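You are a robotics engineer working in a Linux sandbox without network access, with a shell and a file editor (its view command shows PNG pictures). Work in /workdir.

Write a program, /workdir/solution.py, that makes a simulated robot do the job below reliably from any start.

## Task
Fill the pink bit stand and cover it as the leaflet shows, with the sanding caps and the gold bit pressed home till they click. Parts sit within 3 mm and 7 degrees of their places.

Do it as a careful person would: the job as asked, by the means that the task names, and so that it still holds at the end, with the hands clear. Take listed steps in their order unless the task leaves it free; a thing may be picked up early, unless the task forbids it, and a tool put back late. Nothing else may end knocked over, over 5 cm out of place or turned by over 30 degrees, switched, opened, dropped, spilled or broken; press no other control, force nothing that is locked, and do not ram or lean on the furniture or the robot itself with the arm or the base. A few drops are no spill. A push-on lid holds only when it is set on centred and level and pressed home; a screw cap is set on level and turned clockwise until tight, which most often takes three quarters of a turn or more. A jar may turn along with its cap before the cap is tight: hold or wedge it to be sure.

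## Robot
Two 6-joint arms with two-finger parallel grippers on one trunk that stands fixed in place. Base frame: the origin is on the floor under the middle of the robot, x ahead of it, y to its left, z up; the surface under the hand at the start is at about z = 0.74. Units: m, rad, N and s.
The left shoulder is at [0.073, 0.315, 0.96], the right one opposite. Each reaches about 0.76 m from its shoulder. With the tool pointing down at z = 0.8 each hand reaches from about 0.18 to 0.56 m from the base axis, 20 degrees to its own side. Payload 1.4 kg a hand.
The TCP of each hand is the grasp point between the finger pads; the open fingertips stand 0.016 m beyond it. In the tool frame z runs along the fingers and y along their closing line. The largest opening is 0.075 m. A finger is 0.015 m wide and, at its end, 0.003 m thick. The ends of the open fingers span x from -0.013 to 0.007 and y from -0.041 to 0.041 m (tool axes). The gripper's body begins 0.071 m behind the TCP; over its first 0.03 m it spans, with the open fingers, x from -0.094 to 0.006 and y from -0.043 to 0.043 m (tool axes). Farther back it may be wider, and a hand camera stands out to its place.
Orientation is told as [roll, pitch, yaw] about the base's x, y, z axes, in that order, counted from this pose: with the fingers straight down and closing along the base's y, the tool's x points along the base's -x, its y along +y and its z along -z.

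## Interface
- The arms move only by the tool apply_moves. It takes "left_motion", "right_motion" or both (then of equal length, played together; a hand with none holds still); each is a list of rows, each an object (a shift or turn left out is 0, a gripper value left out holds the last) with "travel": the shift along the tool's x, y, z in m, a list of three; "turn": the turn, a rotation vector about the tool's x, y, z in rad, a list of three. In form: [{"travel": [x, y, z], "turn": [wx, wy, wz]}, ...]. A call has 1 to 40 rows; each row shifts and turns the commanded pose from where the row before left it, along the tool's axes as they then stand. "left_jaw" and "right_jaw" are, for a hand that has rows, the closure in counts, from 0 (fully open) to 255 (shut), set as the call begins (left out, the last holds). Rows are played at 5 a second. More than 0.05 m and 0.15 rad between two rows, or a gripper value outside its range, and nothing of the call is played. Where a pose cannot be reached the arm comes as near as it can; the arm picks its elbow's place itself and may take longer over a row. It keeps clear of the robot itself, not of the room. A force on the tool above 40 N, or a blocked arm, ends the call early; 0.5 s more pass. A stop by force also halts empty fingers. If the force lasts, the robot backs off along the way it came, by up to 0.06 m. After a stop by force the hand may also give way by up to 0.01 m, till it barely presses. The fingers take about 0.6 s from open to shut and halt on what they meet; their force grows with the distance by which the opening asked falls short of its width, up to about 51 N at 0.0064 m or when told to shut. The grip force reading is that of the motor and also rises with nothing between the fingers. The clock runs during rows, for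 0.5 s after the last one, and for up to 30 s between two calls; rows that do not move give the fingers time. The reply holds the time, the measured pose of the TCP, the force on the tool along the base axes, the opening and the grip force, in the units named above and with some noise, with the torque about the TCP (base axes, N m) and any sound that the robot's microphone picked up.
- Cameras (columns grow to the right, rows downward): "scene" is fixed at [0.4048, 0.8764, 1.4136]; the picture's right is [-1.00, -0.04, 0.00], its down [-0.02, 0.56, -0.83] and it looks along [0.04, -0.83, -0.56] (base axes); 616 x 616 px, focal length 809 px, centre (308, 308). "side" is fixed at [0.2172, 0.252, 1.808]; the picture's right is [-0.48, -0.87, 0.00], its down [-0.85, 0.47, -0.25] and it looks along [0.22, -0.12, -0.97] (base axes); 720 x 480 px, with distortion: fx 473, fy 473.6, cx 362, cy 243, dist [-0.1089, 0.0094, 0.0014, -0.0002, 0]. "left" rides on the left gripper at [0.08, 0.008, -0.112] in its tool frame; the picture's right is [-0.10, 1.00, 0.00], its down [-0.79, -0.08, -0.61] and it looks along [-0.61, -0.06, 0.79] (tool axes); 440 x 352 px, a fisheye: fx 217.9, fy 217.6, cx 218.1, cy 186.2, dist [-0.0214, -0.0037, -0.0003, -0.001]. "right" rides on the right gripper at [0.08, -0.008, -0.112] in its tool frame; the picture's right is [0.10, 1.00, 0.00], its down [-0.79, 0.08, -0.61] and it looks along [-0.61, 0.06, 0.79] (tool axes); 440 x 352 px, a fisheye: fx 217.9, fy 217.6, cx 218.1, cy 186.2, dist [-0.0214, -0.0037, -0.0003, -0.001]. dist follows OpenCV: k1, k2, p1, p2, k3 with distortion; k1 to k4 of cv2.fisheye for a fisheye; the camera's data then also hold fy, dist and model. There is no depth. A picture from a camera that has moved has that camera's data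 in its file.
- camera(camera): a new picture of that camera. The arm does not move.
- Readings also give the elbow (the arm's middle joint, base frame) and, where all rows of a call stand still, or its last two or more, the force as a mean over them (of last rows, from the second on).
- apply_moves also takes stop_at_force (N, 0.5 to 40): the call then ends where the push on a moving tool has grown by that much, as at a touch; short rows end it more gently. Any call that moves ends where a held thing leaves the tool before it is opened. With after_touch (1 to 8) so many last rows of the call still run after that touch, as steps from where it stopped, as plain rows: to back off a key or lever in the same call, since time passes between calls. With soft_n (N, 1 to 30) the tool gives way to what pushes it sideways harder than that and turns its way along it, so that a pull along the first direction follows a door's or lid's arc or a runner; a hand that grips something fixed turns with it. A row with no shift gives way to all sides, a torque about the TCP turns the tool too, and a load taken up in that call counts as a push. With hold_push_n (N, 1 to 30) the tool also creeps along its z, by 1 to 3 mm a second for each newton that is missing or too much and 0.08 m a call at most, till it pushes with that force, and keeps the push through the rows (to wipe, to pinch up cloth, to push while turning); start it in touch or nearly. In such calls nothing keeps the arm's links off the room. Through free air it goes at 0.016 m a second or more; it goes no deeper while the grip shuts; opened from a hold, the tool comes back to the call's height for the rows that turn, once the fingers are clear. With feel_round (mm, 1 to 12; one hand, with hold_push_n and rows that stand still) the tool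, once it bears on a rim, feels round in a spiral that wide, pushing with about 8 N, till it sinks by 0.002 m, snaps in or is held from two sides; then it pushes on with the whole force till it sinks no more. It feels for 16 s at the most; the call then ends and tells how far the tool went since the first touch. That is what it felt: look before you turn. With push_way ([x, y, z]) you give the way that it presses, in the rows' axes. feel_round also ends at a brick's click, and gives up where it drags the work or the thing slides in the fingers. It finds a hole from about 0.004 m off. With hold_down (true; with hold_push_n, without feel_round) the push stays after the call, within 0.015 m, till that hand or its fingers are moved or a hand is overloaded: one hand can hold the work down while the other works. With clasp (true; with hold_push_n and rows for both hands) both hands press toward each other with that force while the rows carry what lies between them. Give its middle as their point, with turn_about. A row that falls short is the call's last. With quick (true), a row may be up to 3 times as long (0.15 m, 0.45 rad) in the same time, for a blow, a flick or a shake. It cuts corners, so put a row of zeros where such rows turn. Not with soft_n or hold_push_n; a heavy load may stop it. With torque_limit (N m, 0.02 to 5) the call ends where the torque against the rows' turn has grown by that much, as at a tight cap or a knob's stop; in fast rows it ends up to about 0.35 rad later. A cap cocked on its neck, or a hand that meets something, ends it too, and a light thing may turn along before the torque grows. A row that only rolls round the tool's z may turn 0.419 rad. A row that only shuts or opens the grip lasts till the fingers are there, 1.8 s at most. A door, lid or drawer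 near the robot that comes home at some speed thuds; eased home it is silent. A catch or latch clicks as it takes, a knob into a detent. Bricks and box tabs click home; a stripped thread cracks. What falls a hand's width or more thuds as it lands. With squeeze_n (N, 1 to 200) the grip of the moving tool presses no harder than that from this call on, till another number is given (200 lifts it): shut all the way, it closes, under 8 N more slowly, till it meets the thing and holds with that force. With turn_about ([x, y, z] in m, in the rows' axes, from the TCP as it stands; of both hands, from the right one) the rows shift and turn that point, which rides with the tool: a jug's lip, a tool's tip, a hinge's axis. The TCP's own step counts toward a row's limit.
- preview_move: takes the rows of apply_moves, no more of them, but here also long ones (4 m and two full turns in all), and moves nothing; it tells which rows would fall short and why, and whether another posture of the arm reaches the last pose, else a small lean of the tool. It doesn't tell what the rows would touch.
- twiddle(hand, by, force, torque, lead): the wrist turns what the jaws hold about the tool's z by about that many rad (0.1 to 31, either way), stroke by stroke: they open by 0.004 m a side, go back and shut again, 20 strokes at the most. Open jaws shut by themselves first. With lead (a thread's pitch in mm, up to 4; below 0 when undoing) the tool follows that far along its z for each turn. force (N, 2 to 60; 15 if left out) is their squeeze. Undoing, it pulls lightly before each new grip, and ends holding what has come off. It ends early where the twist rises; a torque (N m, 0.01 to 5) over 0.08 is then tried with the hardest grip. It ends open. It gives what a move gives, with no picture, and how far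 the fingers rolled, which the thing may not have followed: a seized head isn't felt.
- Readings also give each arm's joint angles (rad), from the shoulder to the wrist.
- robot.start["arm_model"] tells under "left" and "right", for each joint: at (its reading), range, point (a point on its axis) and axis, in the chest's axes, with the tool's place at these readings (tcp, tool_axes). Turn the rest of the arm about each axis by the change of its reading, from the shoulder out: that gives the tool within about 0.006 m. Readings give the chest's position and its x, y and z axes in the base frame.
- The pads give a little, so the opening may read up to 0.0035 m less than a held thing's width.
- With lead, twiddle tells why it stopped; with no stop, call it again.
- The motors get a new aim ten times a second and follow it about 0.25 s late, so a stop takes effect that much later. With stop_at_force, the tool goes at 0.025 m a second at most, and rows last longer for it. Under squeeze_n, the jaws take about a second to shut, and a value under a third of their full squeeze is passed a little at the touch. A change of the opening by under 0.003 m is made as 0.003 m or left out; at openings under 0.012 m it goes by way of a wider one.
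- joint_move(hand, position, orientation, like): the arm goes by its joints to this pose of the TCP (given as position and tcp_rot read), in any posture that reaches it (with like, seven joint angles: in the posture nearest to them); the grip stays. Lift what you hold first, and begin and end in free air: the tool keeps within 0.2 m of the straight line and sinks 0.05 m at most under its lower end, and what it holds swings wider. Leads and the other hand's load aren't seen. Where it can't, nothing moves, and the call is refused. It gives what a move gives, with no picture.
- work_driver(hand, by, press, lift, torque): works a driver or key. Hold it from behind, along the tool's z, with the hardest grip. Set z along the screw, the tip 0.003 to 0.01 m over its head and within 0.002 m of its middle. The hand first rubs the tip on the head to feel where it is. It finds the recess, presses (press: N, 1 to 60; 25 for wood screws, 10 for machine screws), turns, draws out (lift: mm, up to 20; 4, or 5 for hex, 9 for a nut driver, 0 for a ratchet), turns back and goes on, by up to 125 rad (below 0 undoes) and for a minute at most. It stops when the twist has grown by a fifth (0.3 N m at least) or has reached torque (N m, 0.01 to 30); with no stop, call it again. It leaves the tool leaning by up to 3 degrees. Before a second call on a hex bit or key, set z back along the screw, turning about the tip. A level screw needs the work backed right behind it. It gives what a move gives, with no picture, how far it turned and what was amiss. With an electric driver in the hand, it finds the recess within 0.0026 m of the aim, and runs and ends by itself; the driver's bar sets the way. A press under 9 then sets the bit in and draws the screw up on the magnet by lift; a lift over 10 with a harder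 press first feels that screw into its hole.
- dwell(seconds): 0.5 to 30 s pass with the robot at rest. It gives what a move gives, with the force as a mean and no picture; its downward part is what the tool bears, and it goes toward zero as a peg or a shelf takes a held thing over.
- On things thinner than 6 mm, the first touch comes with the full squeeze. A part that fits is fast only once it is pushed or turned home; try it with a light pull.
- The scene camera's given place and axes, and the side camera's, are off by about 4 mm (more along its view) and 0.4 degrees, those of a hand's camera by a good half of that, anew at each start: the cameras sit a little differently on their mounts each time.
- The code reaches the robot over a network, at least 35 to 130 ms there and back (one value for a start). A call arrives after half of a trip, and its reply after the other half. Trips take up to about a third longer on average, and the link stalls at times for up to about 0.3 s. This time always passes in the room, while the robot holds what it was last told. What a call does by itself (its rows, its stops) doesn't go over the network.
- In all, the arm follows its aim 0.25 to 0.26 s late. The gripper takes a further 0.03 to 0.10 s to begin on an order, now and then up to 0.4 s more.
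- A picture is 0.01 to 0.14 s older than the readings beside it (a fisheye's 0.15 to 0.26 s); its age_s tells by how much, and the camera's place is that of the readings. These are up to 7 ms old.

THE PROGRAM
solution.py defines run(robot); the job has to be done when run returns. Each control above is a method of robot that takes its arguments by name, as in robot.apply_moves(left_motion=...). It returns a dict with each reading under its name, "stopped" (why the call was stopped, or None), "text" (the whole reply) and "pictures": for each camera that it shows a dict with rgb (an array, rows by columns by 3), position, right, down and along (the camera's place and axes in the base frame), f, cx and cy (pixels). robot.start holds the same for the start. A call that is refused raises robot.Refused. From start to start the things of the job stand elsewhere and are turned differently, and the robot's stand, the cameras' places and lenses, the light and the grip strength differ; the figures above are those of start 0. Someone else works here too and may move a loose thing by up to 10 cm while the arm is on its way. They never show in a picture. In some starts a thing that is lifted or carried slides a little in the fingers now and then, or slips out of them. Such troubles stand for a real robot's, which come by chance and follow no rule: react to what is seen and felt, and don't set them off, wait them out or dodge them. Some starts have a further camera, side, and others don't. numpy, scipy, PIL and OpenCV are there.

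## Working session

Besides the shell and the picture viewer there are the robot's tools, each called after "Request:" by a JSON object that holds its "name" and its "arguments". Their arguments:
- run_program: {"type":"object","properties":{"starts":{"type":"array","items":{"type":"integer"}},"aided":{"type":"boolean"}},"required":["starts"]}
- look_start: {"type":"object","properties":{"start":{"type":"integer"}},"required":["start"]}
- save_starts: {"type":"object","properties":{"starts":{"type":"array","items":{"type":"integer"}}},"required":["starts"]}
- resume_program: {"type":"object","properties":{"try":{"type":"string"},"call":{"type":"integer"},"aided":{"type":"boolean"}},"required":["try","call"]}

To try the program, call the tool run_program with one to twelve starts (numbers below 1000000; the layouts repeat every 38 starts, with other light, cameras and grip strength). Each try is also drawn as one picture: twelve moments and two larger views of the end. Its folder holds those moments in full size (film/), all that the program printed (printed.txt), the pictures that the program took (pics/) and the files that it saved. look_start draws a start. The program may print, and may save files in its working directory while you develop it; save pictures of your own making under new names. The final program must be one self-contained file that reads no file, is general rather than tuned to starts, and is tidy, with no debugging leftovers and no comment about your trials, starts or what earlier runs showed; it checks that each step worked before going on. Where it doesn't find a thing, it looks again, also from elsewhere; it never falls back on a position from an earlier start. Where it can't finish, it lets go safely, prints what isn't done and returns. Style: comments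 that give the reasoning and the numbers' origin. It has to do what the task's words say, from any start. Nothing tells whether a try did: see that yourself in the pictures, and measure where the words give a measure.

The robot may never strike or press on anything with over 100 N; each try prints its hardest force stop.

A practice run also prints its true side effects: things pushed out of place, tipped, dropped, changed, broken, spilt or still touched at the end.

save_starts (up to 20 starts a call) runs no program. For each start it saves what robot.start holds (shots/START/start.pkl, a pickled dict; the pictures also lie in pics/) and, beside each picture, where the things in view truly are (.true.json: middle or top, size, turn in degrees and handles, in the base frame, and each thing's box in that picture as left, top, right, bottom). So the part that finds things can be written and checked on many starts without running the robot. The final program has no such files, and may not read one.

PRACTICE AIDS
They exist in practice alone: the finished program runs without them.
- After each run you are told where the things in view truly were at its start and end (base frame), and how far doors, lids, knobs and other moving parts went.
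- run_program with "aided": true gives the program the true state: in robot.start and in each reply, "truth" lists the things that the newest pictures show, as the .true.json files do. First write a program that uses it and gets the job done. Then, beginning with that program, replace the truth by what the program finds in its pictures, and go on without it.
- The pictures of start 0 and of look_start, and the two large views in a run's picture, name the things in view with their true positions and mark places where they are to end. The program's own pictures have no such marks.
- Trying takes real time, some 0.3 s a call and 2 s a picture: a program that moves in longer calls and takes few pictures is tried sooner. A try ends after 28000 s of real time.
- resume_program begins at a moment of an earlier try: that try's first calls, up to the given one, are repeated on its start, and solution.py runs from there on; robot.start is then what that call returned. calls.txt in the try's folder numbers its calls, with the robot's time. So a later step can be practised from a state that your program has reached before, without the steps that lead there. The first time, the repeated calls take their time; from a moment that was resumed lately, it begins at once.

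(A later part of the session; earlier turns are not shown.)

```bash
cd /workdir; cat src/k_job.py
```

```text
from j_scene import *


# ---------------------------------------------------------------- the job

SIZES = ("small", "medium", "large")
STEPS = [("orange", "blue", "green"), ("yellow", "pink", "white"), tuple(size + " mandrel" for size in SIZES),
         tuple(size + " cap" for size in SIZES), ("purple", "red"), ("cover",), ("handpiece", "gold")]
ATTEMPTS = 9                       # for each thing; laying it out to take it anew uses one up
PIN_RISK = 0.75                    # beyond this the tray is better not held down at all
COVER_SEAT = UP * STAND_BOXES[0].high[2]
CUP_FLOOR = np.array([*CUP[:2], STAND_BOXES[0].high[2]])
COLLET = CUP_FLOOR + UP * make_parts()["handpiece"].length


class Socket:
    """A place in the stand's frame for a part's foot. The foot meets it at the mouth, is surely in from
    one depth on, is let go at another and comes to rest at a third. play scales the search for it."""

    def __init__(self, mouth, sure, let_go, rest, play=MM):
        self.mouth, self.sure, self.let_go, self.play = mouth, sure, let_go, play
        self.seat = frame(None, mouth - UP * rest)


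class Job:
    def __init__(self, robot):
        self.rig = Rig(robot)
        self.scene = Scene(self.rig)
        self.tracker, self.parts = self.rig.tracker, self.scene.parts
        self.done, self.doubts = set(), []
        self.tried = {name: [] for step in STEPS for name in step}      # grasps, so that the next differs
        self.bias = dict.fromkeys(HANDS, np.array([-0.5 * MM, 0]))       # where holes have turned out to be
        self.collet = COLLET               # the handpiece's top, in the stand's frame
        self.part = self.grip = None       # what is held, and how
        self.pinning = self.unloaded = None        # the hand that holds the tray down, and its command before
        self.cover_seat = None             # the one of its two like places that the held cover is to take

    def stand(self):
        return self.tracker.body("stand")

    def socket(self, part):
        """The holes have a cone from 1 mm over the block's top to 1 mm under it. A cap comes to rest on
        its mandrel's collar, and the mandrel tapers for its top 4 mm. The collet holds on to a shank that
        is some 4 mm in, so drawing that back would lift the handpiece; on its rim none seems 2 mm deep."""
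        if part.name in HOLES:
            return Socket(HOLES[part.name] + UP * MM, 6.5 * MM, 11 * MM, HOLE_DEPTH + MM)
        if part.is_cap:
            mandrel = self.parts[part.name.replace("cap", "mandrel")]
            shaft = mandrel.length - mandrel.profile[0, 0]
            top = HOLES[mandrel.name] + UP * (mandrel.length - HOLE_DEPTH)
            return Socket(top, 6 * MM, min(shaft - 2.5 * MM, 12 * MM), shaft, 1.3 * MM)
        if part.name == "handpiece":
            depth = CUP[2] - CUP_FLOOR[2]
            return Socket(CUP, 30 * MM, depth - MM, depth, 1.6 * MM)
        return Socket(self.collet, 2.5 * MM, 11 * MM, HOLE_DEPTH, 1.8 * MM)

    def goal(self, part):
        """The part's frame when it is let go, and the loose things to keep clear of then."""
        socket = self.socket(part)
        below = self.parts.get(part.name.replace("cap", "mandrel"))
        return self.stand() @ frame(None, socket.mouth - UP * socket.let_go), self.scene.loose(part, below)

    def onward(self, part):
        goal, loose = self.goal(part)
        return {hand: goal_risks(self.rig.arms[hand], part, goal, self.scene.fixed(), loose) for hand in HANDS}

    # ------------------------------------------------------------ taking and laying down

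    def in_tray(self, part):
        """Whether a bit's foot is in the tray's block."""
        foot = carry(inverse(self.tracker.body("tray")), part.point(0))
        return bool(part.is_bit and part.axis[2] > 0.6 and TRAY_BOXES[1].distance(foot) < 0.5 * MM)

    def wedged(self, part):
        """Whether a bit sticks in the tray's block beside the holes, or has withstood a plain pull."""
        neck = carry(inverse(self.tracker.body("tray")), part.point(HOLE_DEPTH))
        return self.in_tray(part) and bool(norm((TRAY_HOLES - neck)[:, :2]).min() > 2 * MM or self.tried[part.name])

    def kin(self, part):
        """The parts that are still to be placed and differ from this one only by their size."""
        return [p for p in self.parts.values() if p.colour == part.colour and p.name not in self.scene.seats]

    def plan(self, part, onward=None, ignored=()):
        """At a wedged bit the nearer hand pulls, as one at full stretch is too soft, and the other holds
        the tray down if there is room for it."""
        arms, fixed, loose = self.rig.arms, self.scene.fixed(), self.scene.loose(*ignored)
        near, far = sorted(HANDS, key=lambda hand: norm(part.centre - SHOULDER[hand]))
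        wedged = self.wedged(part)

        def grasp(hand, loose):
            later = onward and onward[hand]
            return best_grasp(arms[hand], hand, part, later, fixed, loose, self.tried[part.name], wedged)

        plan = grasp(near, loose)
        if not wedged:
            in_reach = norm(part.centre - SHOULDER[far]) < 0.8
            return min(plan, grasp(far, loose) if in_reach else Plan(), key=lambda plan: plan.risk)
        pin = best_pin(arms[far], far, self.tracker.body("tray"), part, fixed, loose)
        if pin.risk < PIN_RISK:
            holder = arm_balls(arms[far], arms[far].angles(pin.pose)) + (0, 0, 0, 4 * MM)
            beside = grasp(near, Room([], [loose.balls, holder]))
            if pin.risk + beside.risk - plan.risk < PIN_RISK:
                beside.pin, plan = pin, beside
        plan.wedged = True
        return plan

    def choose(self, part):
        """The least risky next move: take the part to its goal, lay it out, or lay out one that is in
        its way. Returns the part to take, the grasp, and whether it is for the goal."""
        direct = self.plan(part, self.onward(part))
        options = [(direct.risk, part, direct, True)]
        if direct.risk > 0.17 and (part.name != "handpiece" or part.axis[2] < 0.8):
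            aside = self.plan(part)
            options.append((aside.risk + 0.1, part, aside, False))
        for other in self.parts.values():
            if (min(o[0] for o in options) > 0.3 and other is not part and other.centre is not None
                    and other.name not in self.scene.seats and norm(other.centre - part.centre) < 0.05):
                first = self.plan(other)
                options.append((first.risk + self.plan(part, None, [other]).risk + 0.1, other, first, False))
        DEV.log("options", [(round(o[0], 2), o[1].name, o[3]) for o in options])  #DEV
        risk, *choice = min(options, key=lambda option: option[0])
        if risk > 1:
            raise Setback("no way to take the " + part.name)
        return choice

    def hold(self, part, grip):
        self.part, self.grip = part, grip
        self.scene.loads[grip.hand] = part.balls(grip.held)

    def drop(self):
        """The hand no longer has its load; it will be looked for from under the fingers on."""
        hand = self.grip.hand
        if self.part and self.part.centre is None:
            self.part.lose(np.r_[self.rig.pose(hand)[:2, 3], TABLE + 0.01])
        self.scene.loads[hand], self.part, self.grip = NO_LOAD, None, None

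    def descend(self, hand, origin, goal):
        """Come down on a place from over it; the last stretch is short, so that it is straight. Returns
        by how much the place is missed."""
        for height, tries in ((0.012, 3), (0, 2)):
            self.rig.bring(hand, origin, goal + UP * height)
            miss = self.rig.settle(hand, origin, goal + UP * height, tries=tries)
        return norm(miss)

    def pin_tray(self, pin):
        rig, scene, tray = self.rig, self.scene, self.tracker.body("tray")
        scene.stow(OTHER[pin.hand])
        rig.travel(pin.hand, shifted(pin.pose, UP * 0.04), scene.room(), jaw=0)
        scene.look(pin.hand)
        if not alike(tray, self.tracker.body("tray")):
            raise Setback("the tray is no longer where it was")
        self.descend(pin.hand, THUMB, carry(pin.pose, THUMB))
        self.pinning, self.unloaded = pin.hand, rig.aim[pin.hand]
        self.press(pin.hand, THUMB, 16, rig.clicks, step=5 * MM)

    def unpin(self):
        """The hand that holds the tray leaves last, as it lies under the other."""
        hand, self.pinning = self.pinning, None
        if hand:
            self.scene.stow(OTHER[hand])
            self.rig.ease(hand, self.unloaded)
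            self.rig.rise(hand, 0.04)

    def draw_out(self, hand):
        """A wedged shank withstands a jerk, in which the head only slides in the fingers, but it yields to
        a steady pull of 10 N by some 0.1 mm a second. The hand's camera tells how far the tray comes along;
        the first 2 mm of that are the arm's flexing. A tray that is not held down lifts at about 3 N.
        The head may creep in the fingers all the same, so the bit counts as free only when the hand has
        drawn the lengths of both head and hole, and the tray is seen to stay behind."""
        rig, tray = self.rig, self.tracker.body("tray")
        start, spot, lift = carry(rig.pose(hand), PINCH), None, 0
        pace = max(2.5 / len(self.tried[self.part.name]), 0.9) * MM        # each new try is more patient
        for _ in range(220):
            seen = self.scene.sight_tray(hand, tray)
            if seen is not None:
                tray, spot = seen, carry(inverse(seen), start) if spot is None else spot
                lift = (carry(tray, spot) - start)[2]
            drawn = (carry(rig.pose(hand), PINCH) - start)[2] - lift
            DEV.draw(self, lift, drawn, tray)  #DEV
            if seen is not None and drawn > 40 * MM:
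                return
            if seen is None and (drawn > 60 * MM or not self.pinning):
                raise Setback("the tray is out of sight")
            allowed = min((7 if self.pinning else 3.5) * MM - lift, (rig.push(hand) + 13) * 0.5 * MM)
            if allowed < 1.5 * MM and drawn > HOLE_DEPTH + 10 * MM:        # the head has crept too far
                break
            rig.move(hand, UP * np.clip(allowed, -2 * MM, pace), hold=38)
            self.still_held()
        raise Setback("the pull does not free the " + self.part.name)

    def lift_out(self, hand, step):
        """Even a bit that stands straight in its hole may jam in it and take the tray along. The camera
        tells the tray's height to 2 mm."""
        tray = self.tracker.body("tray")
        spot = carry(inverse(tray), carry(self.rig.pose(hand), PINCH))
        self.rig.move(hand, step, 0.01)
        seen = self.scene.sight_tray(hand, tray)
        DEV.log("   tray lift", None if seen is None else (carry(seen, spot) - carry(tray, spot)) / MM)  #DEV
        if seen is None or (carry(seen, spot) - carry(tray, spot))[2] > 7 * MM:
            raise Setback("the tray comes along")

    def take(self, part, plan):
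        rig, scene, hand, height = self.rig, self.scene, plan.hand, way_down(part)[-1]
        DEV.plan("take", part, plan)  #DEV
        self.tried[part.name].append(plan.pose)
        scene.stow(OTHER[hand])
        if plan.pin: DEV.log("pin", plan.pin.risk, (carry(plan.pin.pose, THUMB) - part.centre) / MM, plan.pin.pose[:3, 2])  #DEV
        if plan.pin:
            self.pin_tray(plan.pin)
        rig.travel(hand, shifted(plan.pose, UP * height), scene.room(), jaw=plan.opening)
        shift = scene.recheck(part, hand)
        miss = self.descend(hand, PINCH, carry(plan.pose, PINCH) + shift)
        DEV.log("miss", (carry(plan.pose, PINCH) + shift - carry(rig.pose(hand), PINCH)) / MM, "push", rig.push(hand))  #DEV
        DEV.snap(hand, "down", scene)  #DEV
        self.tracker.loosen("tray", TOUCHED * (6 if plan.wedged else 1))
        if miss > 4 * MM:                      # in free air it is under 2.5 mm
            raise Setback("the fingers do not get round the " + part.name)
        width = rig.grasp(hand, GENTLE if part.is_cap else FIRM)
        DEV.log("width", width / MM, "planned", round(plan.width / MM, 1))  #DEV
        # It may be another size than it was taken for, or have turned in the fingers. The pads give by 2 mm.
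        sizes = np.ravel([(plan.width, 2 * p.radius, 2 * p.collar, p.length) for p in self.kin(part)])
        fitting = np.abs(width - sizes + 0.2 * MM).min() < 2 * MM or part.is_bit and width < plan.width
        if rig.empty(hand) or not fitting:
            scene.ghosts.append(part.centre)
            rig.jaws(hand, max(plan.opening, width + LET_GO))
            raise Setback("the fingers did not close on the " + part.name)
        in_tray = self.in_tray(part)
        step = 0.6 * height * (part.axis if part.is_bit and part.axis[2] > 0.8 else UP)      # out of its hole
        part.lose(part.centre)
        self.hold(part, plan)
        if not in_tray:
            rig.move(hand, step, 0.01)
        elif not (attempt(self.draw_out, hand) if plan.wedged else attempt(self.lift_out, hand, step)):
            self.let_go()
            raise Setback("the " + part.name + " has to be taken anew")
        rig.rise(hand, 0.55 * height)
        self.unpin()
        self.still_held()

    def still_held(self):
        if self.rig.empty(self.grip.hand):
            raise Setback("it slipped out of the fingers")

    def lay_out(self):
        """Put the held part on the bare end of the table, pointing the way that suits its goal."""
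        rig, scene, part, grip = self.rig, self.scene, self.part, self.grip
        later = {hand: risks[SLANTS.searchsorted(54 * DEG)] for hand, risks in self.onward(part).items()}
        marks = np.array([self.tracker.body(name)[:3, 3] for name in ("tray", "stand")])
        plan, lying = best_lay(rig.arms, grip, part, later, scene.fixed(), scene.loose(), marks)
        DEV.plan("lay", part, plan)  #DEV
        if lying is None:
            raise Setback("nowhere to lay the " + part.name)
        scene.stow(OTHER[grip.hand])
        rig.travel(grip.hand, shifted(plan.pose, UP * 0.035), scene.room(), scene.loads[grip.hand])
        scene.look(grip.hand)
        self.descend(grip.hand, PINCH, carry(plan.pose, PINCH))
        rig.jaws(grip.hand, max(plan.opening, rig.opening(grip.hand) + LET_GO))
        rig.rise(grip.hand, 0.045)
        rig.shut(grip.hand, FIRM)
        if not rig.empty(grip.hand):
            raise Setback("the " + part.name + " has stayed between the fingers")
        part.put(lying)
        self.tried[part.name].clear()
        self.drop()

    def measure(self):
        """Show the held part to the other hand. It may turn out to be another size than it was taken for."""
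        rig, scene, grip, hand = self.rig, self.scene, self.grip, self.grip.hand
        scene.stow(OTHER[hand])
        width = rig.opening(hand) + MM
        kin = [p for p in self.kin(self.part) if p.radius - 0.6 * MM < width / 2 < max(p.radius, p.collar) + MM]
        for showing, looking in gauge_poses(rig.arms, hand, Room(scene.boxes(), [scene.balls()])):
< truncated lines 273-390 >
... from where nothing in
        it can be hit, as it may have been moved."""
        rig, scene, part, grip, hand = self.rig, self.scene, self.part, self.grip, self.grip.hand
        for _ in range(3):
            stand, (goal, loose) = self.stand(), self.goal(part)
            poses, risks = goal_plan(rig.arms[hand], goal, grip.held, grip.width, scene.fixed(), loose, way_down(part))
            DEV.log("goal risk", risks.min().round(2), "slant", round(slant_of(grip.held) / DEG))  #DEV
            if risks.min() > 0.4:
                raise Setback("the " + part.name + " cannot be put in as it is held")
            over = shifted(poses[risks.argmin()], UP * (self.socket(part).let_go + 0.04))
            rig.travel(hand, over, scene.room(), scene.loads[hand])
            self.still_held()
            if not self.watch_goal():
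                scene.find_landmark("stand", OTHER[hand])
                scene.stow(OTHER[hand])
            if alike(stand, self.stand()):
                return rig.bring(hand, grip.held[:3, 3], carry(self.stand(), self.socket(part).mouth) + UP * 0.012)
        raise Setback("the stand does not stay put")

    def put_in(self):
        """Take the held part to its place and let it go there. If it does not go in, it may have moved
        in the fingers, so it is measured again. The handpiece mirrors the room and cannot be measured."""
        rig, hand = self.rig, self.grip.hand
        for _ in range(2):
            if self.part.name != "handpiece":
                self.measure()
            part, grip = self.part, self.grip
            self.over_goal()
            if self.thread():
                rig.jaws(hand, grip.width + LET_GO)
                part.put(self.stand() @ self.socket(part).seat)
                self.drop()
                rig.rise(hand, way_down(part)[-1])
                return part
            DEV.log("again")  #DEV
            rig.rise(hand, way_down(part)[-1] + 0.015)
        raise Setback("the " + self.part.name + " did not go in")

    def confirm(self, part, hand, clicks):
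        """See that a part sits in its place, and press it home if it has to click or is stuck high."""
        scene, seat = self.scene, self.socket(part).seat
        if part.name == "handpiece":
            scene.seats[part.name] = seat
            return self.find_top(hand)
        within = 4 * MM
        if part.name == "gold":                    # it leans to and fro with the handpiece
            seat, within = frame(None, (*CUP[:2], seat[2, 3])), 11 * MM
        must_click = part.is_cap or part.name == "gold"
        for most in (22, 34, 34, 0):
            scans = (scene.scan(part.centre, count, CLOSE, scene.marks, hand, 45 * DEG) for count in (2, 4))
            errors = (scene.seat_error(part, seat, views, within) for views in scans)
            error = next((error for error in errors if error is not None), None)
            if error is None:
                raise Setback("the " + part.name + " is not in its place")
            home = self.rig.clicks > clicks if must_click else error[2] < 2.5 * MM
            if home or not most:
                break
            top = carry(self.stand() @ seat, UP * part.length) + error * (1 if part.name == "gold" else (0.5, 0.5, 1))
            self.thumb(hand, top, most if must_click else 8, clicks)
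        scene.seats[part.name] = seat
        if not home:
            self.doubts.append("the " + part.name + " is in its place, but not surely home")

    def find_top(self, hand):
        """The handpiece has some play in its cup, so its collet has to be looked for."""
        top = self.scene.locate_collet("stand", COLLET, hand)
        if top is None:
            self.done.discard("handpiece")
            del self.scene.seats["handpiece"]
            raise Setback("the handpiece is not to be seen in its cup")
        self.collet = carry(inverse(self.stand()), top)

    def install(self, part):
        """One attempt to get a part into its place."""
        if part.name == "handpiece":
            self.scene.locate_handpiece()
        else:
            self.scene.locate(part)
        part, plan, for_goal = self.choose(part)
        if part.name == "gold" and for_goal:
            self.find_top(plan.hand)
        self.take(part, plan)
        if not for_goal:
            return self.lay_out()
        clicks = self.rig.clicks
        part = self.put_in()
        self.confirm(part, plan.hand, clicks)
        self.done.add(part.name)

    # ------------------------------------------------------------ the cover

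    def take_cover(self):
        """Take it by the knob, in a way that also suits one of its two like turns on the stand."""
        rig, scene = self.rig, self.scene
        scene.find_landmark("cover")
        scene.scan(carry(self.tracker.body("cover"), UP * 0.04), 2, (0.2, 0.23), list(LANDMARKS))
        cover, lifts = self.tracker.body("cover"), (0, 0.01, 0.03, 0.12)
        DEV.cover("found", self)  #DEV
        azimuth, tilt, height = (a.ravel() for a in np.meshgrid(SPINS, SLANTS, np.arange(66, 73, 1.5) * MM))
        held = inverse_all(placed(tool_axes(azimuth, tilt), height[:, None] * UP, (0.001, 0, 0.01)))
        own = Room([COVER_BOX]).clearance(inverse_all(held), 0.04)
        keep = (own > 1.5 * MM) & (own < 3.2 * MM)
        held, poses, fixed = held[keep], cover @ inverse_all(held[keep]), scene.fixed("cover")
        options = []
        for hand in HANDS:
            first = pose_risks(rig.arms[hand], poses, 0.04, fixed, scene.loose(), lifts) + 0.1 * tilt[keep] ** 2
            for turn in (0, np.pi):
                seat = frame(rot(UP * turn), COVER_SEAT)
                goals = self.stand() @ seat @ inverse_all(held)
                risks = first + pose_risks(rig.arms[hand], goals, 0.03, fixed, scene.loose(), (0, 0.08))
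                risks += 0.02 * norm(rig.arms[hand].angles(goals, 1) - rig.arms[hand].angles(poses, 1))
                i = risks.argmin()
                options.append((Plan(risks[i], hand, poses[i], 0.04, held[i], 0.018), seat))
        plan, seat = min(options, key=lambda option: option[0].risk)
        DEV.log("cover plan", plan.hand, round(plan.risk, 2), plan.pose[:3, 2].round(2).tolist(), "y in cover", plan.held[1, :3].round(2).tolist())  #DEV
        if plan.risk > 1:
            raise Setback("no way to take the cover")
        scene.stow(OTHER[plan.hand])
        rig.travel(plan.hand, shifted(plan.pose, UP * 0.04), scene.room(), jaw=plan.opening)
        view = scene.look(plan.hand, list(LANDMARKS))
        if "cover" not in view.marks or gap(cover, self.tracker.body("cover"))[0] > 0.01:
            raise Setback("the cover is no longer where it was")
        DEV.cover("hover", self)  #DEV
        self.descend(plan.hand, PINCH, carry(self.tracker.body("cover") @ inverse(plan.held), PINCH))
        if abs(rig.grasp(plan.hand, FIRM) - 0.017) > 3 * MM:
            rig.jaws(plan.hand, plan.opening)
            raise Setback("the fingers did not close on the cover's knob")
        self.grip = plan
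        rims = np.concatenate([box_balls(Box(COVER_BOX.low, (*COVER_BOX.high[:2], z)), 0.012) for z in (0, 0.059)])
        scene.loads[plan.hand] = moved_balls(plan.held, rims)
        self.cover_seat = seat
        rig.move(plan.hand, UP * 0.02, 0.008)

    def watch_cover(self, both):
        """Measure how the cover is held and where it is, in the same pictures as the stand."""
        grip, hand = self.grip, self.grip.hand
        self.still_held()
        self.tracker.place("cover", self.rig.pose(hand) @ grip.held, IN_HAND)
        views = [self.scene.look(hand, ("stand", "cover"))]
        if both:
            middle = carry(self.tracker.body("cover"), UP * 0.02)
            views += self.scene.scan(middle, 1, (0.2, 0.23, 0.26), ("stand", "cover"), OTHER[hand], 45 * DEG)
        DEV.cover("watch " + str([v.marks for v in views]), self)  #DEV
        grip.held = inverse(self.rig.pose(hand)) @ self.tracker.body("cover")

    def cover_error(self, seat):
        """How far the cover's lower corners are from their places, at the most: (sideways, up)."""
        corners = COVER_BOX.corners()[::2]
        off = carry(self.tracker.body("cover"), corners) - carry(self.stand() @ seat, corners)
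        return norm(off[:, :2]).max(), off[:, 2].max()

    def put_cover(self):
        rig, scene = self.rig, self.scene
        if not self.grip:
            self.take_cover()
        grip, hand, seat, drop = self.grip, self.grip.hand, self.cover_seat, STAND_TOP - COVER_SEAT[2]

        def over(height, aside=0):
            return self.stand() @ frame(None, (0, aside, height)) @ seat @ inverse(grip.held)

        rig.rise(hand, max(TABLE + 0.19 - rig.pose(hand)[2, 3], 0.01))
        self.watch_cover(False)
        rig.travel(hand, over(0.08), scene.room("cover"), scene.loads[hand])
        self.watch_cover(False)
        rig.align(hand, over(0.06), grip.held[:3, 3])
        self.watch_cover(False)
        # Pictures tell least well how it is rolled about its length, so further tries go to the sides.
        for aside in np.array([0, 0, 1.3, -1.3, 2.4, -2.4]) * MM:
            rig.align(hand, over(drop + 5 * MM, aside), grip.held[:3, 3])
            self.watch_cover(True)
            rig.align(hand, over(drop + 2.5 * MM, aside), grip.held[:3, 3])
            depth, lag = self.sink(hand, grip.held[:3, 3], TABLE + STAND_TOP, np.array([3, 6, 9, 13]) * MM)
            self.watch_cover(True)
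            DEV.log("cover depth", depth / MM, lag / MM, np.array(self.cover_error(seat)) / MM)  #DEV
            if self.cover_error(seat)[1] < 8 * MM:         # it is round the block, and can only fall home
                break
            rig.move(hand, UP * (depth + lag + 6 * MM))
        rig.jaws(hand, grip.opening)
        self.drop()
        rig.rise(hand, 0.04)
        if not any(self.cover_sits(seat, hand) for _ in range(2)):
            raise Setback("the cover does not sit")
        scene.marks += ("cover",)
        self.done.add("cover")

    def cover_sits(self, seat, hand):
        self.tracker.place("cover", self.tracker.body("cover"), IN_HAND)
        views = self.scene.scan(carry(self.stand(), UP * 0.03), 3, (0.2, 0.23), ("stand", "cover"), hand)
        DEV.cover("end " + str([v.marks for v in views]) + str(np.array(self.cover_error(seat)) / MM), self)  #DEV
        return max(self.cover_error(seat)) < 3.5 * MM and any("cover" in view.marks for view in views)

    # ------------------------------------------------------------ the whole

    def tray_astray(self):
        """Whether the tray is out of place by over 70 % of the 5 cm and 30 degrees that are allowed."""
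        distance, turn = gap(self.tracker.body("tray"), self.scene.tray_home)
        return distance > 0.035 or turn > 21 * DEG

    def push_tray(self):
        """Pulling at wedged bits may have shifted the tray. It is too wide to grip, so it is pushed back."""
        rig, scene = self.rig, self.scene
        scene.find_landmark("tray")
        tray, room = self.tracker.body("tray"), Room(scene.fixed("tray").boxes, [scene.balls()])
        plan, stroke = min((best_push(rig.arms[hand], hand, tray, scene.tray_home, room) for hand in HANDS),
                           key=lambda option: option[0].risk)
        DEV.log("push", plan.hand, round(plan.risk, 2), twist(inverse(tray) @ scene.tray_home) * (1000, 1000, 1000, 57, 57, 57), carry(inverse(tray) @ plan.pose, THUMB) / MM, stroke / MM, plan.pose[:3, 2])  #DEV
        if plan.risk > 1:
            raise Setback("no way to push the tray back")
        hand, start = plan.hand, carry(plan.pose, THUMB)
        scene.stow(OTHER[hand])
        rig.travel(hand, shifted(plan.pose, UP * 0.04), scene.room(), jaw=0)
        self.descend(hand, THUMB, start)
        rig.bring(hand, THUMB, start + stroke, 0.008)
        DEV.log("pushed", (carry(rig.pose(hand), THUMB) - start) / MM, rig.reply[hand + "_contact_force"])  #DEV
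        rig.move(hand, -0.012 * unit(stroke))
        rig.rise(hand, 0.05)
        scene.sight_tray(hand, shifted(tray, stroke - RUN_UP * unit(stroke)))
        scene.find_landmark("tray")

    def get_clear(self):
        """After a setback: raise the hands, and lay down a part that is still held."""
        rig = self.rig
        if self.grip and rig.empty(self.grip.hand):
            self.drop()
        for hand in HANDS:
            if rig.pose(hand)[2, 3] < TABLE + 0.1 and hand != self.pinning:
                rig.rise(hand, 0.04)
        self.unpin()
        if self.part:
            self.lay_out()

    def let_go(self):
        """The last resort: lower what is held until it rests on something, and open."""
        if self.grip:
            hand, level = self.grip.hand, self.rig.pose(self.grip.hand)[2, 3]
            if not self.rig.empty(hand):
                depths = np.arange(4 * MM, max(level - TABLE - TIP, 8 * MM), 4 * MM)
                attempt(self.sink, hand, np.zeros(3), level, depths)
            self.rig.jaws(hand, max(self.grip.opening, self.rig.opening(hand) + LET_GO))
            self.drop()
            self.rig.rise(hand, 0.06)

    def ready(self, name):
        """A cap needs its mandrel, and the gold bit the handpiece."""
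        needs = "handpiece" if name == "gold" else name.replace("cap", "mandrel")
        return name not in self.done and (needs == name or needs in self.done)

    def hardship(self, name):
        """Upright parts go first, and those not yet found last: taking one away may bare another."""
        part = self.parts.get(name)
        return 1 if part is None or part.centre is None else 0.5 * (part.axis[2] < 0.8)

    def work(self):
        if not persist(self.scene.survey):
            return
        for step in STEPS:
            spent = dict.fromkeys(step, 0)
            while todo := [name for name in step if self.ready(name) and spent[name] < ATTEMPTS]:
                name = min(todo, key=lambda name: spent[name] // 2 + self.hardship(name))
                spent[name] += 1
                DEV.log("=====", name, spent[name], "t", self.rig.reply["time_s"])  #DEV
                worked = attempt(self.put_cover) if name == "cover" else attempt(self.install, self.parts[name])
                if not worked and not persist(self.get_clear):
                    persist(self.let_go)
            persist(self.let_go)
        for _ in range(10):
            if self.tray_astray() and not attempt(self.push_tray):
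                persist(self.get_clear)
        if self.tray_astray():
            self.doubts.append("the tray is out of its place")


def run(robot):
    job = Job(robot)
    DEV.job = job  #DEV
    job.work()
    for hand in HANDS:
        persist(job.scene.stow, hand)
    missing = [name for step in STEPS for name in step if name not in job.done]
    print("Not done: " + ", ".join(missing + job.doubts) if missing or job.doubts else "All is in its place.")
```

View /workdir/runs/053_start11/film/11_3225s.png

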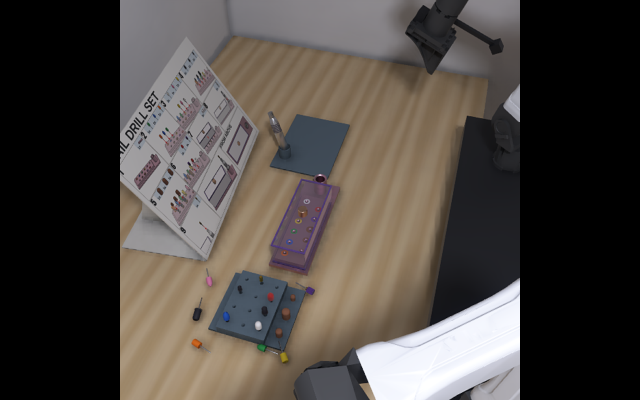

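```bash
cd /workdir; sed -n 76,116p runs/053_start11/log.txt; cat lv.py; cat hf2.py; ls runs/053_start11/views | head -5; grep -n "def unrest" -A28 src/g_parts.py
```

```text
  [v38 look r p call 116]
collet 3 0.28 [-0.4 -0.4  0. ]
options [(np.float64(0.01), 'handpiece', True)]
take handpiece right risk 0.01 slant 16 w 19.4 open 41 z [0.26, 0.06, -0.96] foot [11.5  0.  66.7] h [55.7]
  [v39 look r st call 118]
miss [-0.3  0.6 -0.1] push 0.9
  [v40 down r  call 123]
  shut 6 19.5 10.4 [4.5, 0.6, 2.0] t 213.8
  shut 200 18.7 51.8 [5.8, 0.7, 2.0] t 215.4
width 18.7 planned 19.4
goal risk 0.0 slant 16
LET FALL 4 23 [ 568.7 -279.9  891.4]
  shut 200 0.1 40.1 [-5.1, 0.0, 0.0] t 223.2
!!!!! SETBACK let fall
===== handpiece 2 t 223.2
  [v41 look r psct call 132]
  [v42 look r pcs call 134]
  [v43 look r psc call 136]
  [v44 look r ps call 138]
handpiece 0.26 [ 650.2 -174.1  754.4] [0.21, -0.98, -0.0]
  [v45 look r spc call 140]
  [v46 look r pcs call 142]
  [v47 look r psc call 144]
  [v48 look r pcs call 146]
handpiece 0.35 [ 647.1 -141.7  754.6] [0.14, -0.99, 0.01]
  [v49 look r pcs call 148]
  [v50 look r psc call 150]
  [v51 look r p call 152]
  [v52 look r p call 154]
handpiece 0.35 [ 665.1 -281.1  752.6] [-0.13, 0.99, 0.02]
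  [v53 look r pcs call 156]
  [v54 look r psc call 158]
  [v55 look r psct call 160]
  [v56 look r scp call 162]
handpiece 0.21 [ 471.8 -113.1  818.4] [-0.02, 1.0, -0.01]
  [v57 look r cstp call 164]
  [v58 look r scpt call 166]
  [v59 look r cst call 168]
  [v60 look r pcst call 170]
handpiece 0.3 [ 650.2 -166.   754.7] [-0.1, 0.99, 0.03]
  [v61 look r pst call 172]
"""load dev views: python lv.py RUN cols ids... [cover]"""
import sys,pickle,glob; sys.path.insert(0,'/workdir/src')
from k_job import *
from sv import show,sheet,crop
np.set_printoptions(precision=1,suppress=True,linewidth=170)
def load(run,k):
    d=pickle.load(open(f'/workdir/runs/{run}/views/{k:03d}.pkl','rb')); v=View.__new__(View); v.__dict__.update(d)
    v.raw=cv2.imdecode(d['raw'],-1); v.free=cv2.imdecode(d['free'],-1); v.rgb=v.raw.astype(np.float32)*v.gain.astype(np.float32); return v
def dots(im,uv,c=(0,255,0),s=1):
    for p in uv: cv2.circle(im,tuple(int(round(x*s+(s-1)/2)) for x in p),0,c,-1)
if __name__=='__main__':
    ims=[]; ov=[a for a in sys.argv[3:] if a in LANDMARKS]
    for k in [int(a) for a in sys.argv[3:] if a.isdigit()]:
        v=load(sys.argv[1],k); im=show(v,False)
        for n in ov:
            if n in v.bodies and v.tag!='gauge': L=v.seen_from(v.bodies[n]); dots(im,L.project(LANDMARKS[n][0](L.eye).point))
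        cv2.putText(im,f'{k} {v.tag} '+''.join(m[0] for m in v.marks),(5,340),0,0.6,(0,255,255),2); ims.append(im)
    sheet(ims,int(sys.argv[2]))
from hf import *
import j_scene
class D:
    def log(s,*a): s.a=a
j_scene.DEV=d=D()
for s in (0,3,5,8,11,14,17,20,23,26):
    run=f'049_start{s}'; leaflet=LEAFLET.at(find_leaflet([load(run,k) for k in range(1,11)]))
    for ids in ((22,23,24,25),(26,27,28,29)):
        V=[load(run,k) for k in ids]; S=scene_of(V[-1],'handpiece'); part=S.parts['handpiece']; c,a=truth(V[-1]); c0,a0=truth(V[0])
        boxes=[b for b in S.boxes() if b.high[0]-b.low[0]>0.035]+[leaflet]
        out=''
        for spot in (c+RANDOM.uniform(-0.08,0.08,3),c+RANDOM.uniform(-0.08,0.08,3),c+(0,0.25,0),c-(0.25,0,0)):
            t0=time.time(); f=find_handpiece(V,part,boxes,spot,0.15); out+=f' | {d.a[1]:.2f} {norm(d.a[2]/1000-c)*1000:4.0f} {angle(d.a[3],a)/DEG:3.0f}'
        print(s,ids[0],out,'up' if a[2]>0.5 else 'lying','moved' if norm(c-c0)>0.005 else '',f'{time.time()-t0:.1f}s')
001.pkl
002.pkl
003.pkl
004.pkl
005.pkl
295:def unrest(part, centres, axes, boxes, balls):
296-    """What speaks against poses of a part at rest: it is sunk into the table, a box or another part,
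297-    it floats, or it is neither flat nor upright. An upright bit's shank may be in a hole."""
298-    level = unit(cross(axes, UP + 1e-6 * EX))
299-    points = centres[:, None] + part.skin @ np.stack([cross(axes, level), level, axes], 1)
300-    clear = np.min([points[..., 2] - TABLE] + [box.distance(points) for box in boxes], 0)
301-    shank = ~part.skin[:, :2].any(1)
302-    in_hole = (axes[:, 2] > 0.9) & np.any(shank & (clear < -2 * MM), 1)
303-    gap = np.where(in_hole[:, None] & shank, points[..., 2] - (TABLE + TRAY_TOP - HOLE_DEPTH), clear).min(1)
304-    lean = np.arccos(np.clip(np.abs(axes[:, 2]), 0, 1))
305-    askew = np.minimum(np.minimum(lean, np.pi / 2 - lean) / (15 * DEG), 1)
306-    beads = centres[:, None] + part.beads[:, :1] * axes[:, None]
307-    overlap = part.beads[:, 1:] + balls[:, 3] - norm(beads[:, :, None] - balls[:, :3])
308-    return (np.maximum(-gap - MM, 0) / (20 * MM) + np.clip(overlap.max((1, 2), initial=0) / (25 * MM) - 0.03, 0, 0.2)
309-            + np.interp(gap / MM, (1, 6, 16, 40), (0, 0.08, 0.08, 0.3)) + 0.03 * askew
310-            + (axes[:, 2] < -0.8) * (0.02 if part.is_cap else 0.04) - 0.06 * in_hole)
311-
312-
313-class Fit:
314-    """The best pose of a part in some patches, found by breeding: the best poses of each round have
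315-    children that differ from them by less and less."""
316-
317-    def __init__(self, part, patches, centre, axis, shift, turn):
318-        self.centre, self.axis = centre, axis
319-        self.score, self.quality, self.line, self.visible, self.merit = -1, 0, 0, 0, 0
320-        if not patches.views:
321-            return
322-        wide, total = turn > 0.5, patches.weight.sum()
323-        centres, axes = np.array([centre]), np.array([axis])
```

```bash
cd /workdir; cat hf.py; grep -n "HOLDER\|^CUP\|CUP_BOX" src/*.py | head -20; grep -n "handpiece" src/g_parts.py src/h_plan.py; OMP_NUM_THREADS=1 python lv.py 053_start11 2 41 42 43 44
```

```text
from lv import *
import time
from t_upd import scene_of
HEIGHTS=np.array([3,13,23,33,43,53,63,73,80,85,90,96,100,104])*MM
def rod_scores(view,part,centres,axes,blur,detail=False):
    image=cv2.GaussianBlur(np.log(view.rgb+20),(0,0),blur)
    spine=centres[:,None]+(HEIGHTS-part.middle)[:,None]*axes[:,None]
    side=unit(cross(axes,centres-view.eye)); facing=cross(axes,side); facing*=np.sign(np.sum(facing*(view.eye-centres),1))[:,None]
    radii=np.interp(HEIGHTS,*part.profile.T)[:,None]
    uv=view.project(spine+np.array([-1,1])[:,None,None,None]*radii*side[:,None])
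    normal=unit(uv[1]-uv[0])*1.2*blur
    over,along=(norm(view.read(uv+way,image)-view.read(uv-way,image)) for way in (normal,normal[...,::-1]*(1,-1)))
    edge=((over-along)/(over+along+0.08)*view.shows(uv))
    e=0.5*edge.mean((0,2))+0.5*edge.min(0).mean(1)
    # ends
    ends=centres[:,None]+np.array([-1,1])[:,None]*part.middle*axes[:,None]
    near=np.sign(np.sum(axes*(view.eye-centres),1))[:,None]*np.array([-1,1])
    r=part.profile[[0,-1],1][:,None]
    # the far rim of the near end, the near rim of the far end
    p=ends-near[...,None]*r*facing[:,None]
    uv2=view.project(p); run=unit(view.project(p+MM*axes[:,None])-uv2)*1.2*blur
    over,along=(norm(view.read(uv2+way,image)-view.read(uv2-way,image)) for way in (run,run[...,::-1]*(1,-1)))
    end=((over-along)/(over+along+0.08)*view.shows(uv2)).mean(1)
    # mirror strip
    top=unit(facing+0.8*(UP-axes[:,2:]*axes))
    uv3=view.project(spine+radii*top[:,None]); c=view.read(uv3,image)
    hue=np.hypot(c[...,0]-c[...,1]-0.04,c[...,2]-c[...,1])
    pale=((np.exp(-(hue/0.12)**2)*np.clip((c.mean(-1)-4.5)/0.3,0,1)-0.4)*view.shows(uv3)).mean(1)*(1-axes[:,2]**2)
    hs=np.arange(53,78,2)*MM
    uv4=view.project(centres[:,None]+(hs-part.middle)[:,None]*axes[:,None]+part.radius*facing[:,None])
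    g=view.read(uv4,image).mean(-1); ring=(np.tanh((g[:,:-2:2]+g[:,2::2]-2*g[:,1::2])/0.2)*view.shows(uv4[:,1::2])).mean(1)
    if detail: return np.c_[e,end,pale,ring]
    return np.minimum(e,0.2+0.2*e)+0.2*end+0.25*pale+0.4*ring
def truth(v):
    t=v.truth['handpiece']; y=np.radians(t['yaw']+90); tl=np.radians(t['tilt'])
    return carry(v.X,t['centre']),v.X[:3,:3]@np.array([np.cos(y)*np.sin(tl),np.sin(y)*np.sin(tl),np.cos(tl)])
def rest(part,centres,axes,boxes):
    """lower onto whatever is under"""
    beads=centres[:,None]+part.beads[:,:1]*axes[:,None]
    floor=np.full(beads.shape[:2],TABLE)
    for box in boxes:
        top=box.corners()[:,2].max(); over=box.distance(beads*(1,1,0)+UP*(top-MM))<0; floor[over]=np.maximum(floor[over],top)
    centres=centres.copy(); centres[:,2]=floor.max(1)+np.where(axes[:,2]>0.5,part.middle,part.radius); return centres
def find(views,part,boxes,centre,reach,leaflet):
    n=16000
    a=RANDOM.uniform(0,2*np.pi,n); axes=np.c_[np.cos(a),np.sin(a),0*a]; axes[::4]=UP
    centres=rest(part,centre+RANDOM.uniform(-reach,reach,(n,3)),axes,boxes)
    rounds=12
    keep=leaflet.distance(centres)>0; centres,axes=centres[keep],axes[keep]; boxes=boxes+[leaflet]
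    for k,(blur,ds) in enumerate(zip(np.geomspace(2.2,0.7,rounds),np.geomspace(5*MM,0.2*MM,rounds))):
        s=np.mean([rod_scores(v,part,centres,axes,blur) for v in views],0)
        best=np.argsort(-s)[:600]; s=s[best]-unrest(part,centres[best],axes[best],boxes,NO_LOAD); o=np.argsort(-s)[:max(int(200*0.65**k),6)]; best=best[o]; s=s[o]
        centres,axes=centres[best],axes[best]
        if k==rounds-1: break
        m=1500 if k<3 else 500; parent=np.arange(m)%len(centres); size=RANDOM.uniform(0.3,1.3,(m,1))
        new=unit(axes[parent]+size*ds/0.06*RANDOM.normal(size=(m,3))*(1,1,0.5))
        c=centres[parent]+size*ds*(RANDOM.normal(size=(m,3))*(1,1,0.4)+2.5*RANDOM.normal(size=(m,1))*axes[parent]*(1,1,0))
        if k<7: new[(RANDOM.random(m)<0.25)&(np.abs(new[:,2])<0.5)]*=-1
        centres,axes=np.r_[centres,c],np.r_[axes,new]
    return s[0],centres[0],axes[0]
if __name__=='__main__':
  ims=[]
  for s in (0,3,5,8,11,14,17,20,23,26):
    run=f'049_start{s}'; leaflet=LEAFLET.at(find_leaflet([load(run,k) for k in range(1,11)]))
    for ids in ((22,23,24,25),(26,27,28,29)):
        V=[load(run,k) for k in ids]; S=scene_of(V[-1],'handpiece'); part=S.parts['handpiece']; c,a=truth(V[-1]); c0,a0=truth(V[0])
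        t0=time.time(); m,fc,fa=find(V,part,[b for b in S.boxes() if b.high[0]-b.low[0]>0.035],c+RANDOM.uniform(-0.08,0.08,3),0.15,leaflet)
        for v in V[:1]:
            im=show(v,False); dots(im,v.project(fc+np.linspace(-0.053,0.053,40)[:,None]*fa)); cv2.circle(im,tuple(v.project(fc+0.053*fa).astype(int).tolist()),4,(0,0,255),1); cv2.putText(im,f'{s} {ids[0]} {m:.2f}',(5,250),0,0.6,(0,255,255),2); ims.append(im[:260])
        d=np.mean([rod_scores(v,part,fc[None],fa[None],0.7,True)[0] for v in V],0)
        print(s,ids[0],f'merit {m:.2f}','err',(fc-c)*1000,f'{angle(fa,a)/DEG:.0f} deg','up' if a[2]>0.5 else 'lying','moved' if norm(c-c0)>0.005 else '',d*10,f'{time.time()-t0:.1f}s')
  sheet(ims,4)
src/c_marks.py:11:CUP = np.array([0.125, 0, 0.050])            # middle of the cup's rim
src/c_marks.py:12:CUP_BOX = Box((0.110, -0.015, 0), (0.140, 0.015, 0.050), "stand")
src/c_marks.py:31:HOLDER = np.array([0.050, 0.061, 0.006])     # where the handpiece's foot stands on the plate
src/c_marks.py:32:HOLDER_BOX = Box(HOLDER - (0.015, 0.015, 0), HOLDER + (0.015, 0.015, 0.032), "tray")
src/c_marks.py:111:    return edges.only(np.all([box.entry(eye, edges.point) > 1 for box in (CUP_BOX, STAND_BOXES[1])], 0))
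src/j_scene.py:6:LANDMARK_BOXES = {"tray": TRAY_BOXES, "stand": STAND_BOXES + [CUP_BOX], "plate": [PLATE_BOX, HOLDER_BOX],
src/j_scene.py:223:            self.parts["handpiece"].put(self.tracker.body("plate") @ frame(None, HOLDER))
src/j_scene.py:400:        top = self.locate_collet("plate", HOLDER + UP * part.length) if part.last is None else None
src/k_job.py:12:CUP_FLOOR = np.array([*CUP[:2], STAND_BOXES[0].high[2]])
src/g_parts.py:63:    """A bit, a cap or the handpiece. Its place is that of its head's middle, and its axis runs from foot
src/g_parts.py:145:    return dict(parts, handpiece=Part("handpiece", [(0, 9.7), (76, 9.7), (92, 6), (93, 5), (106, 5)], 68 * MM))
```

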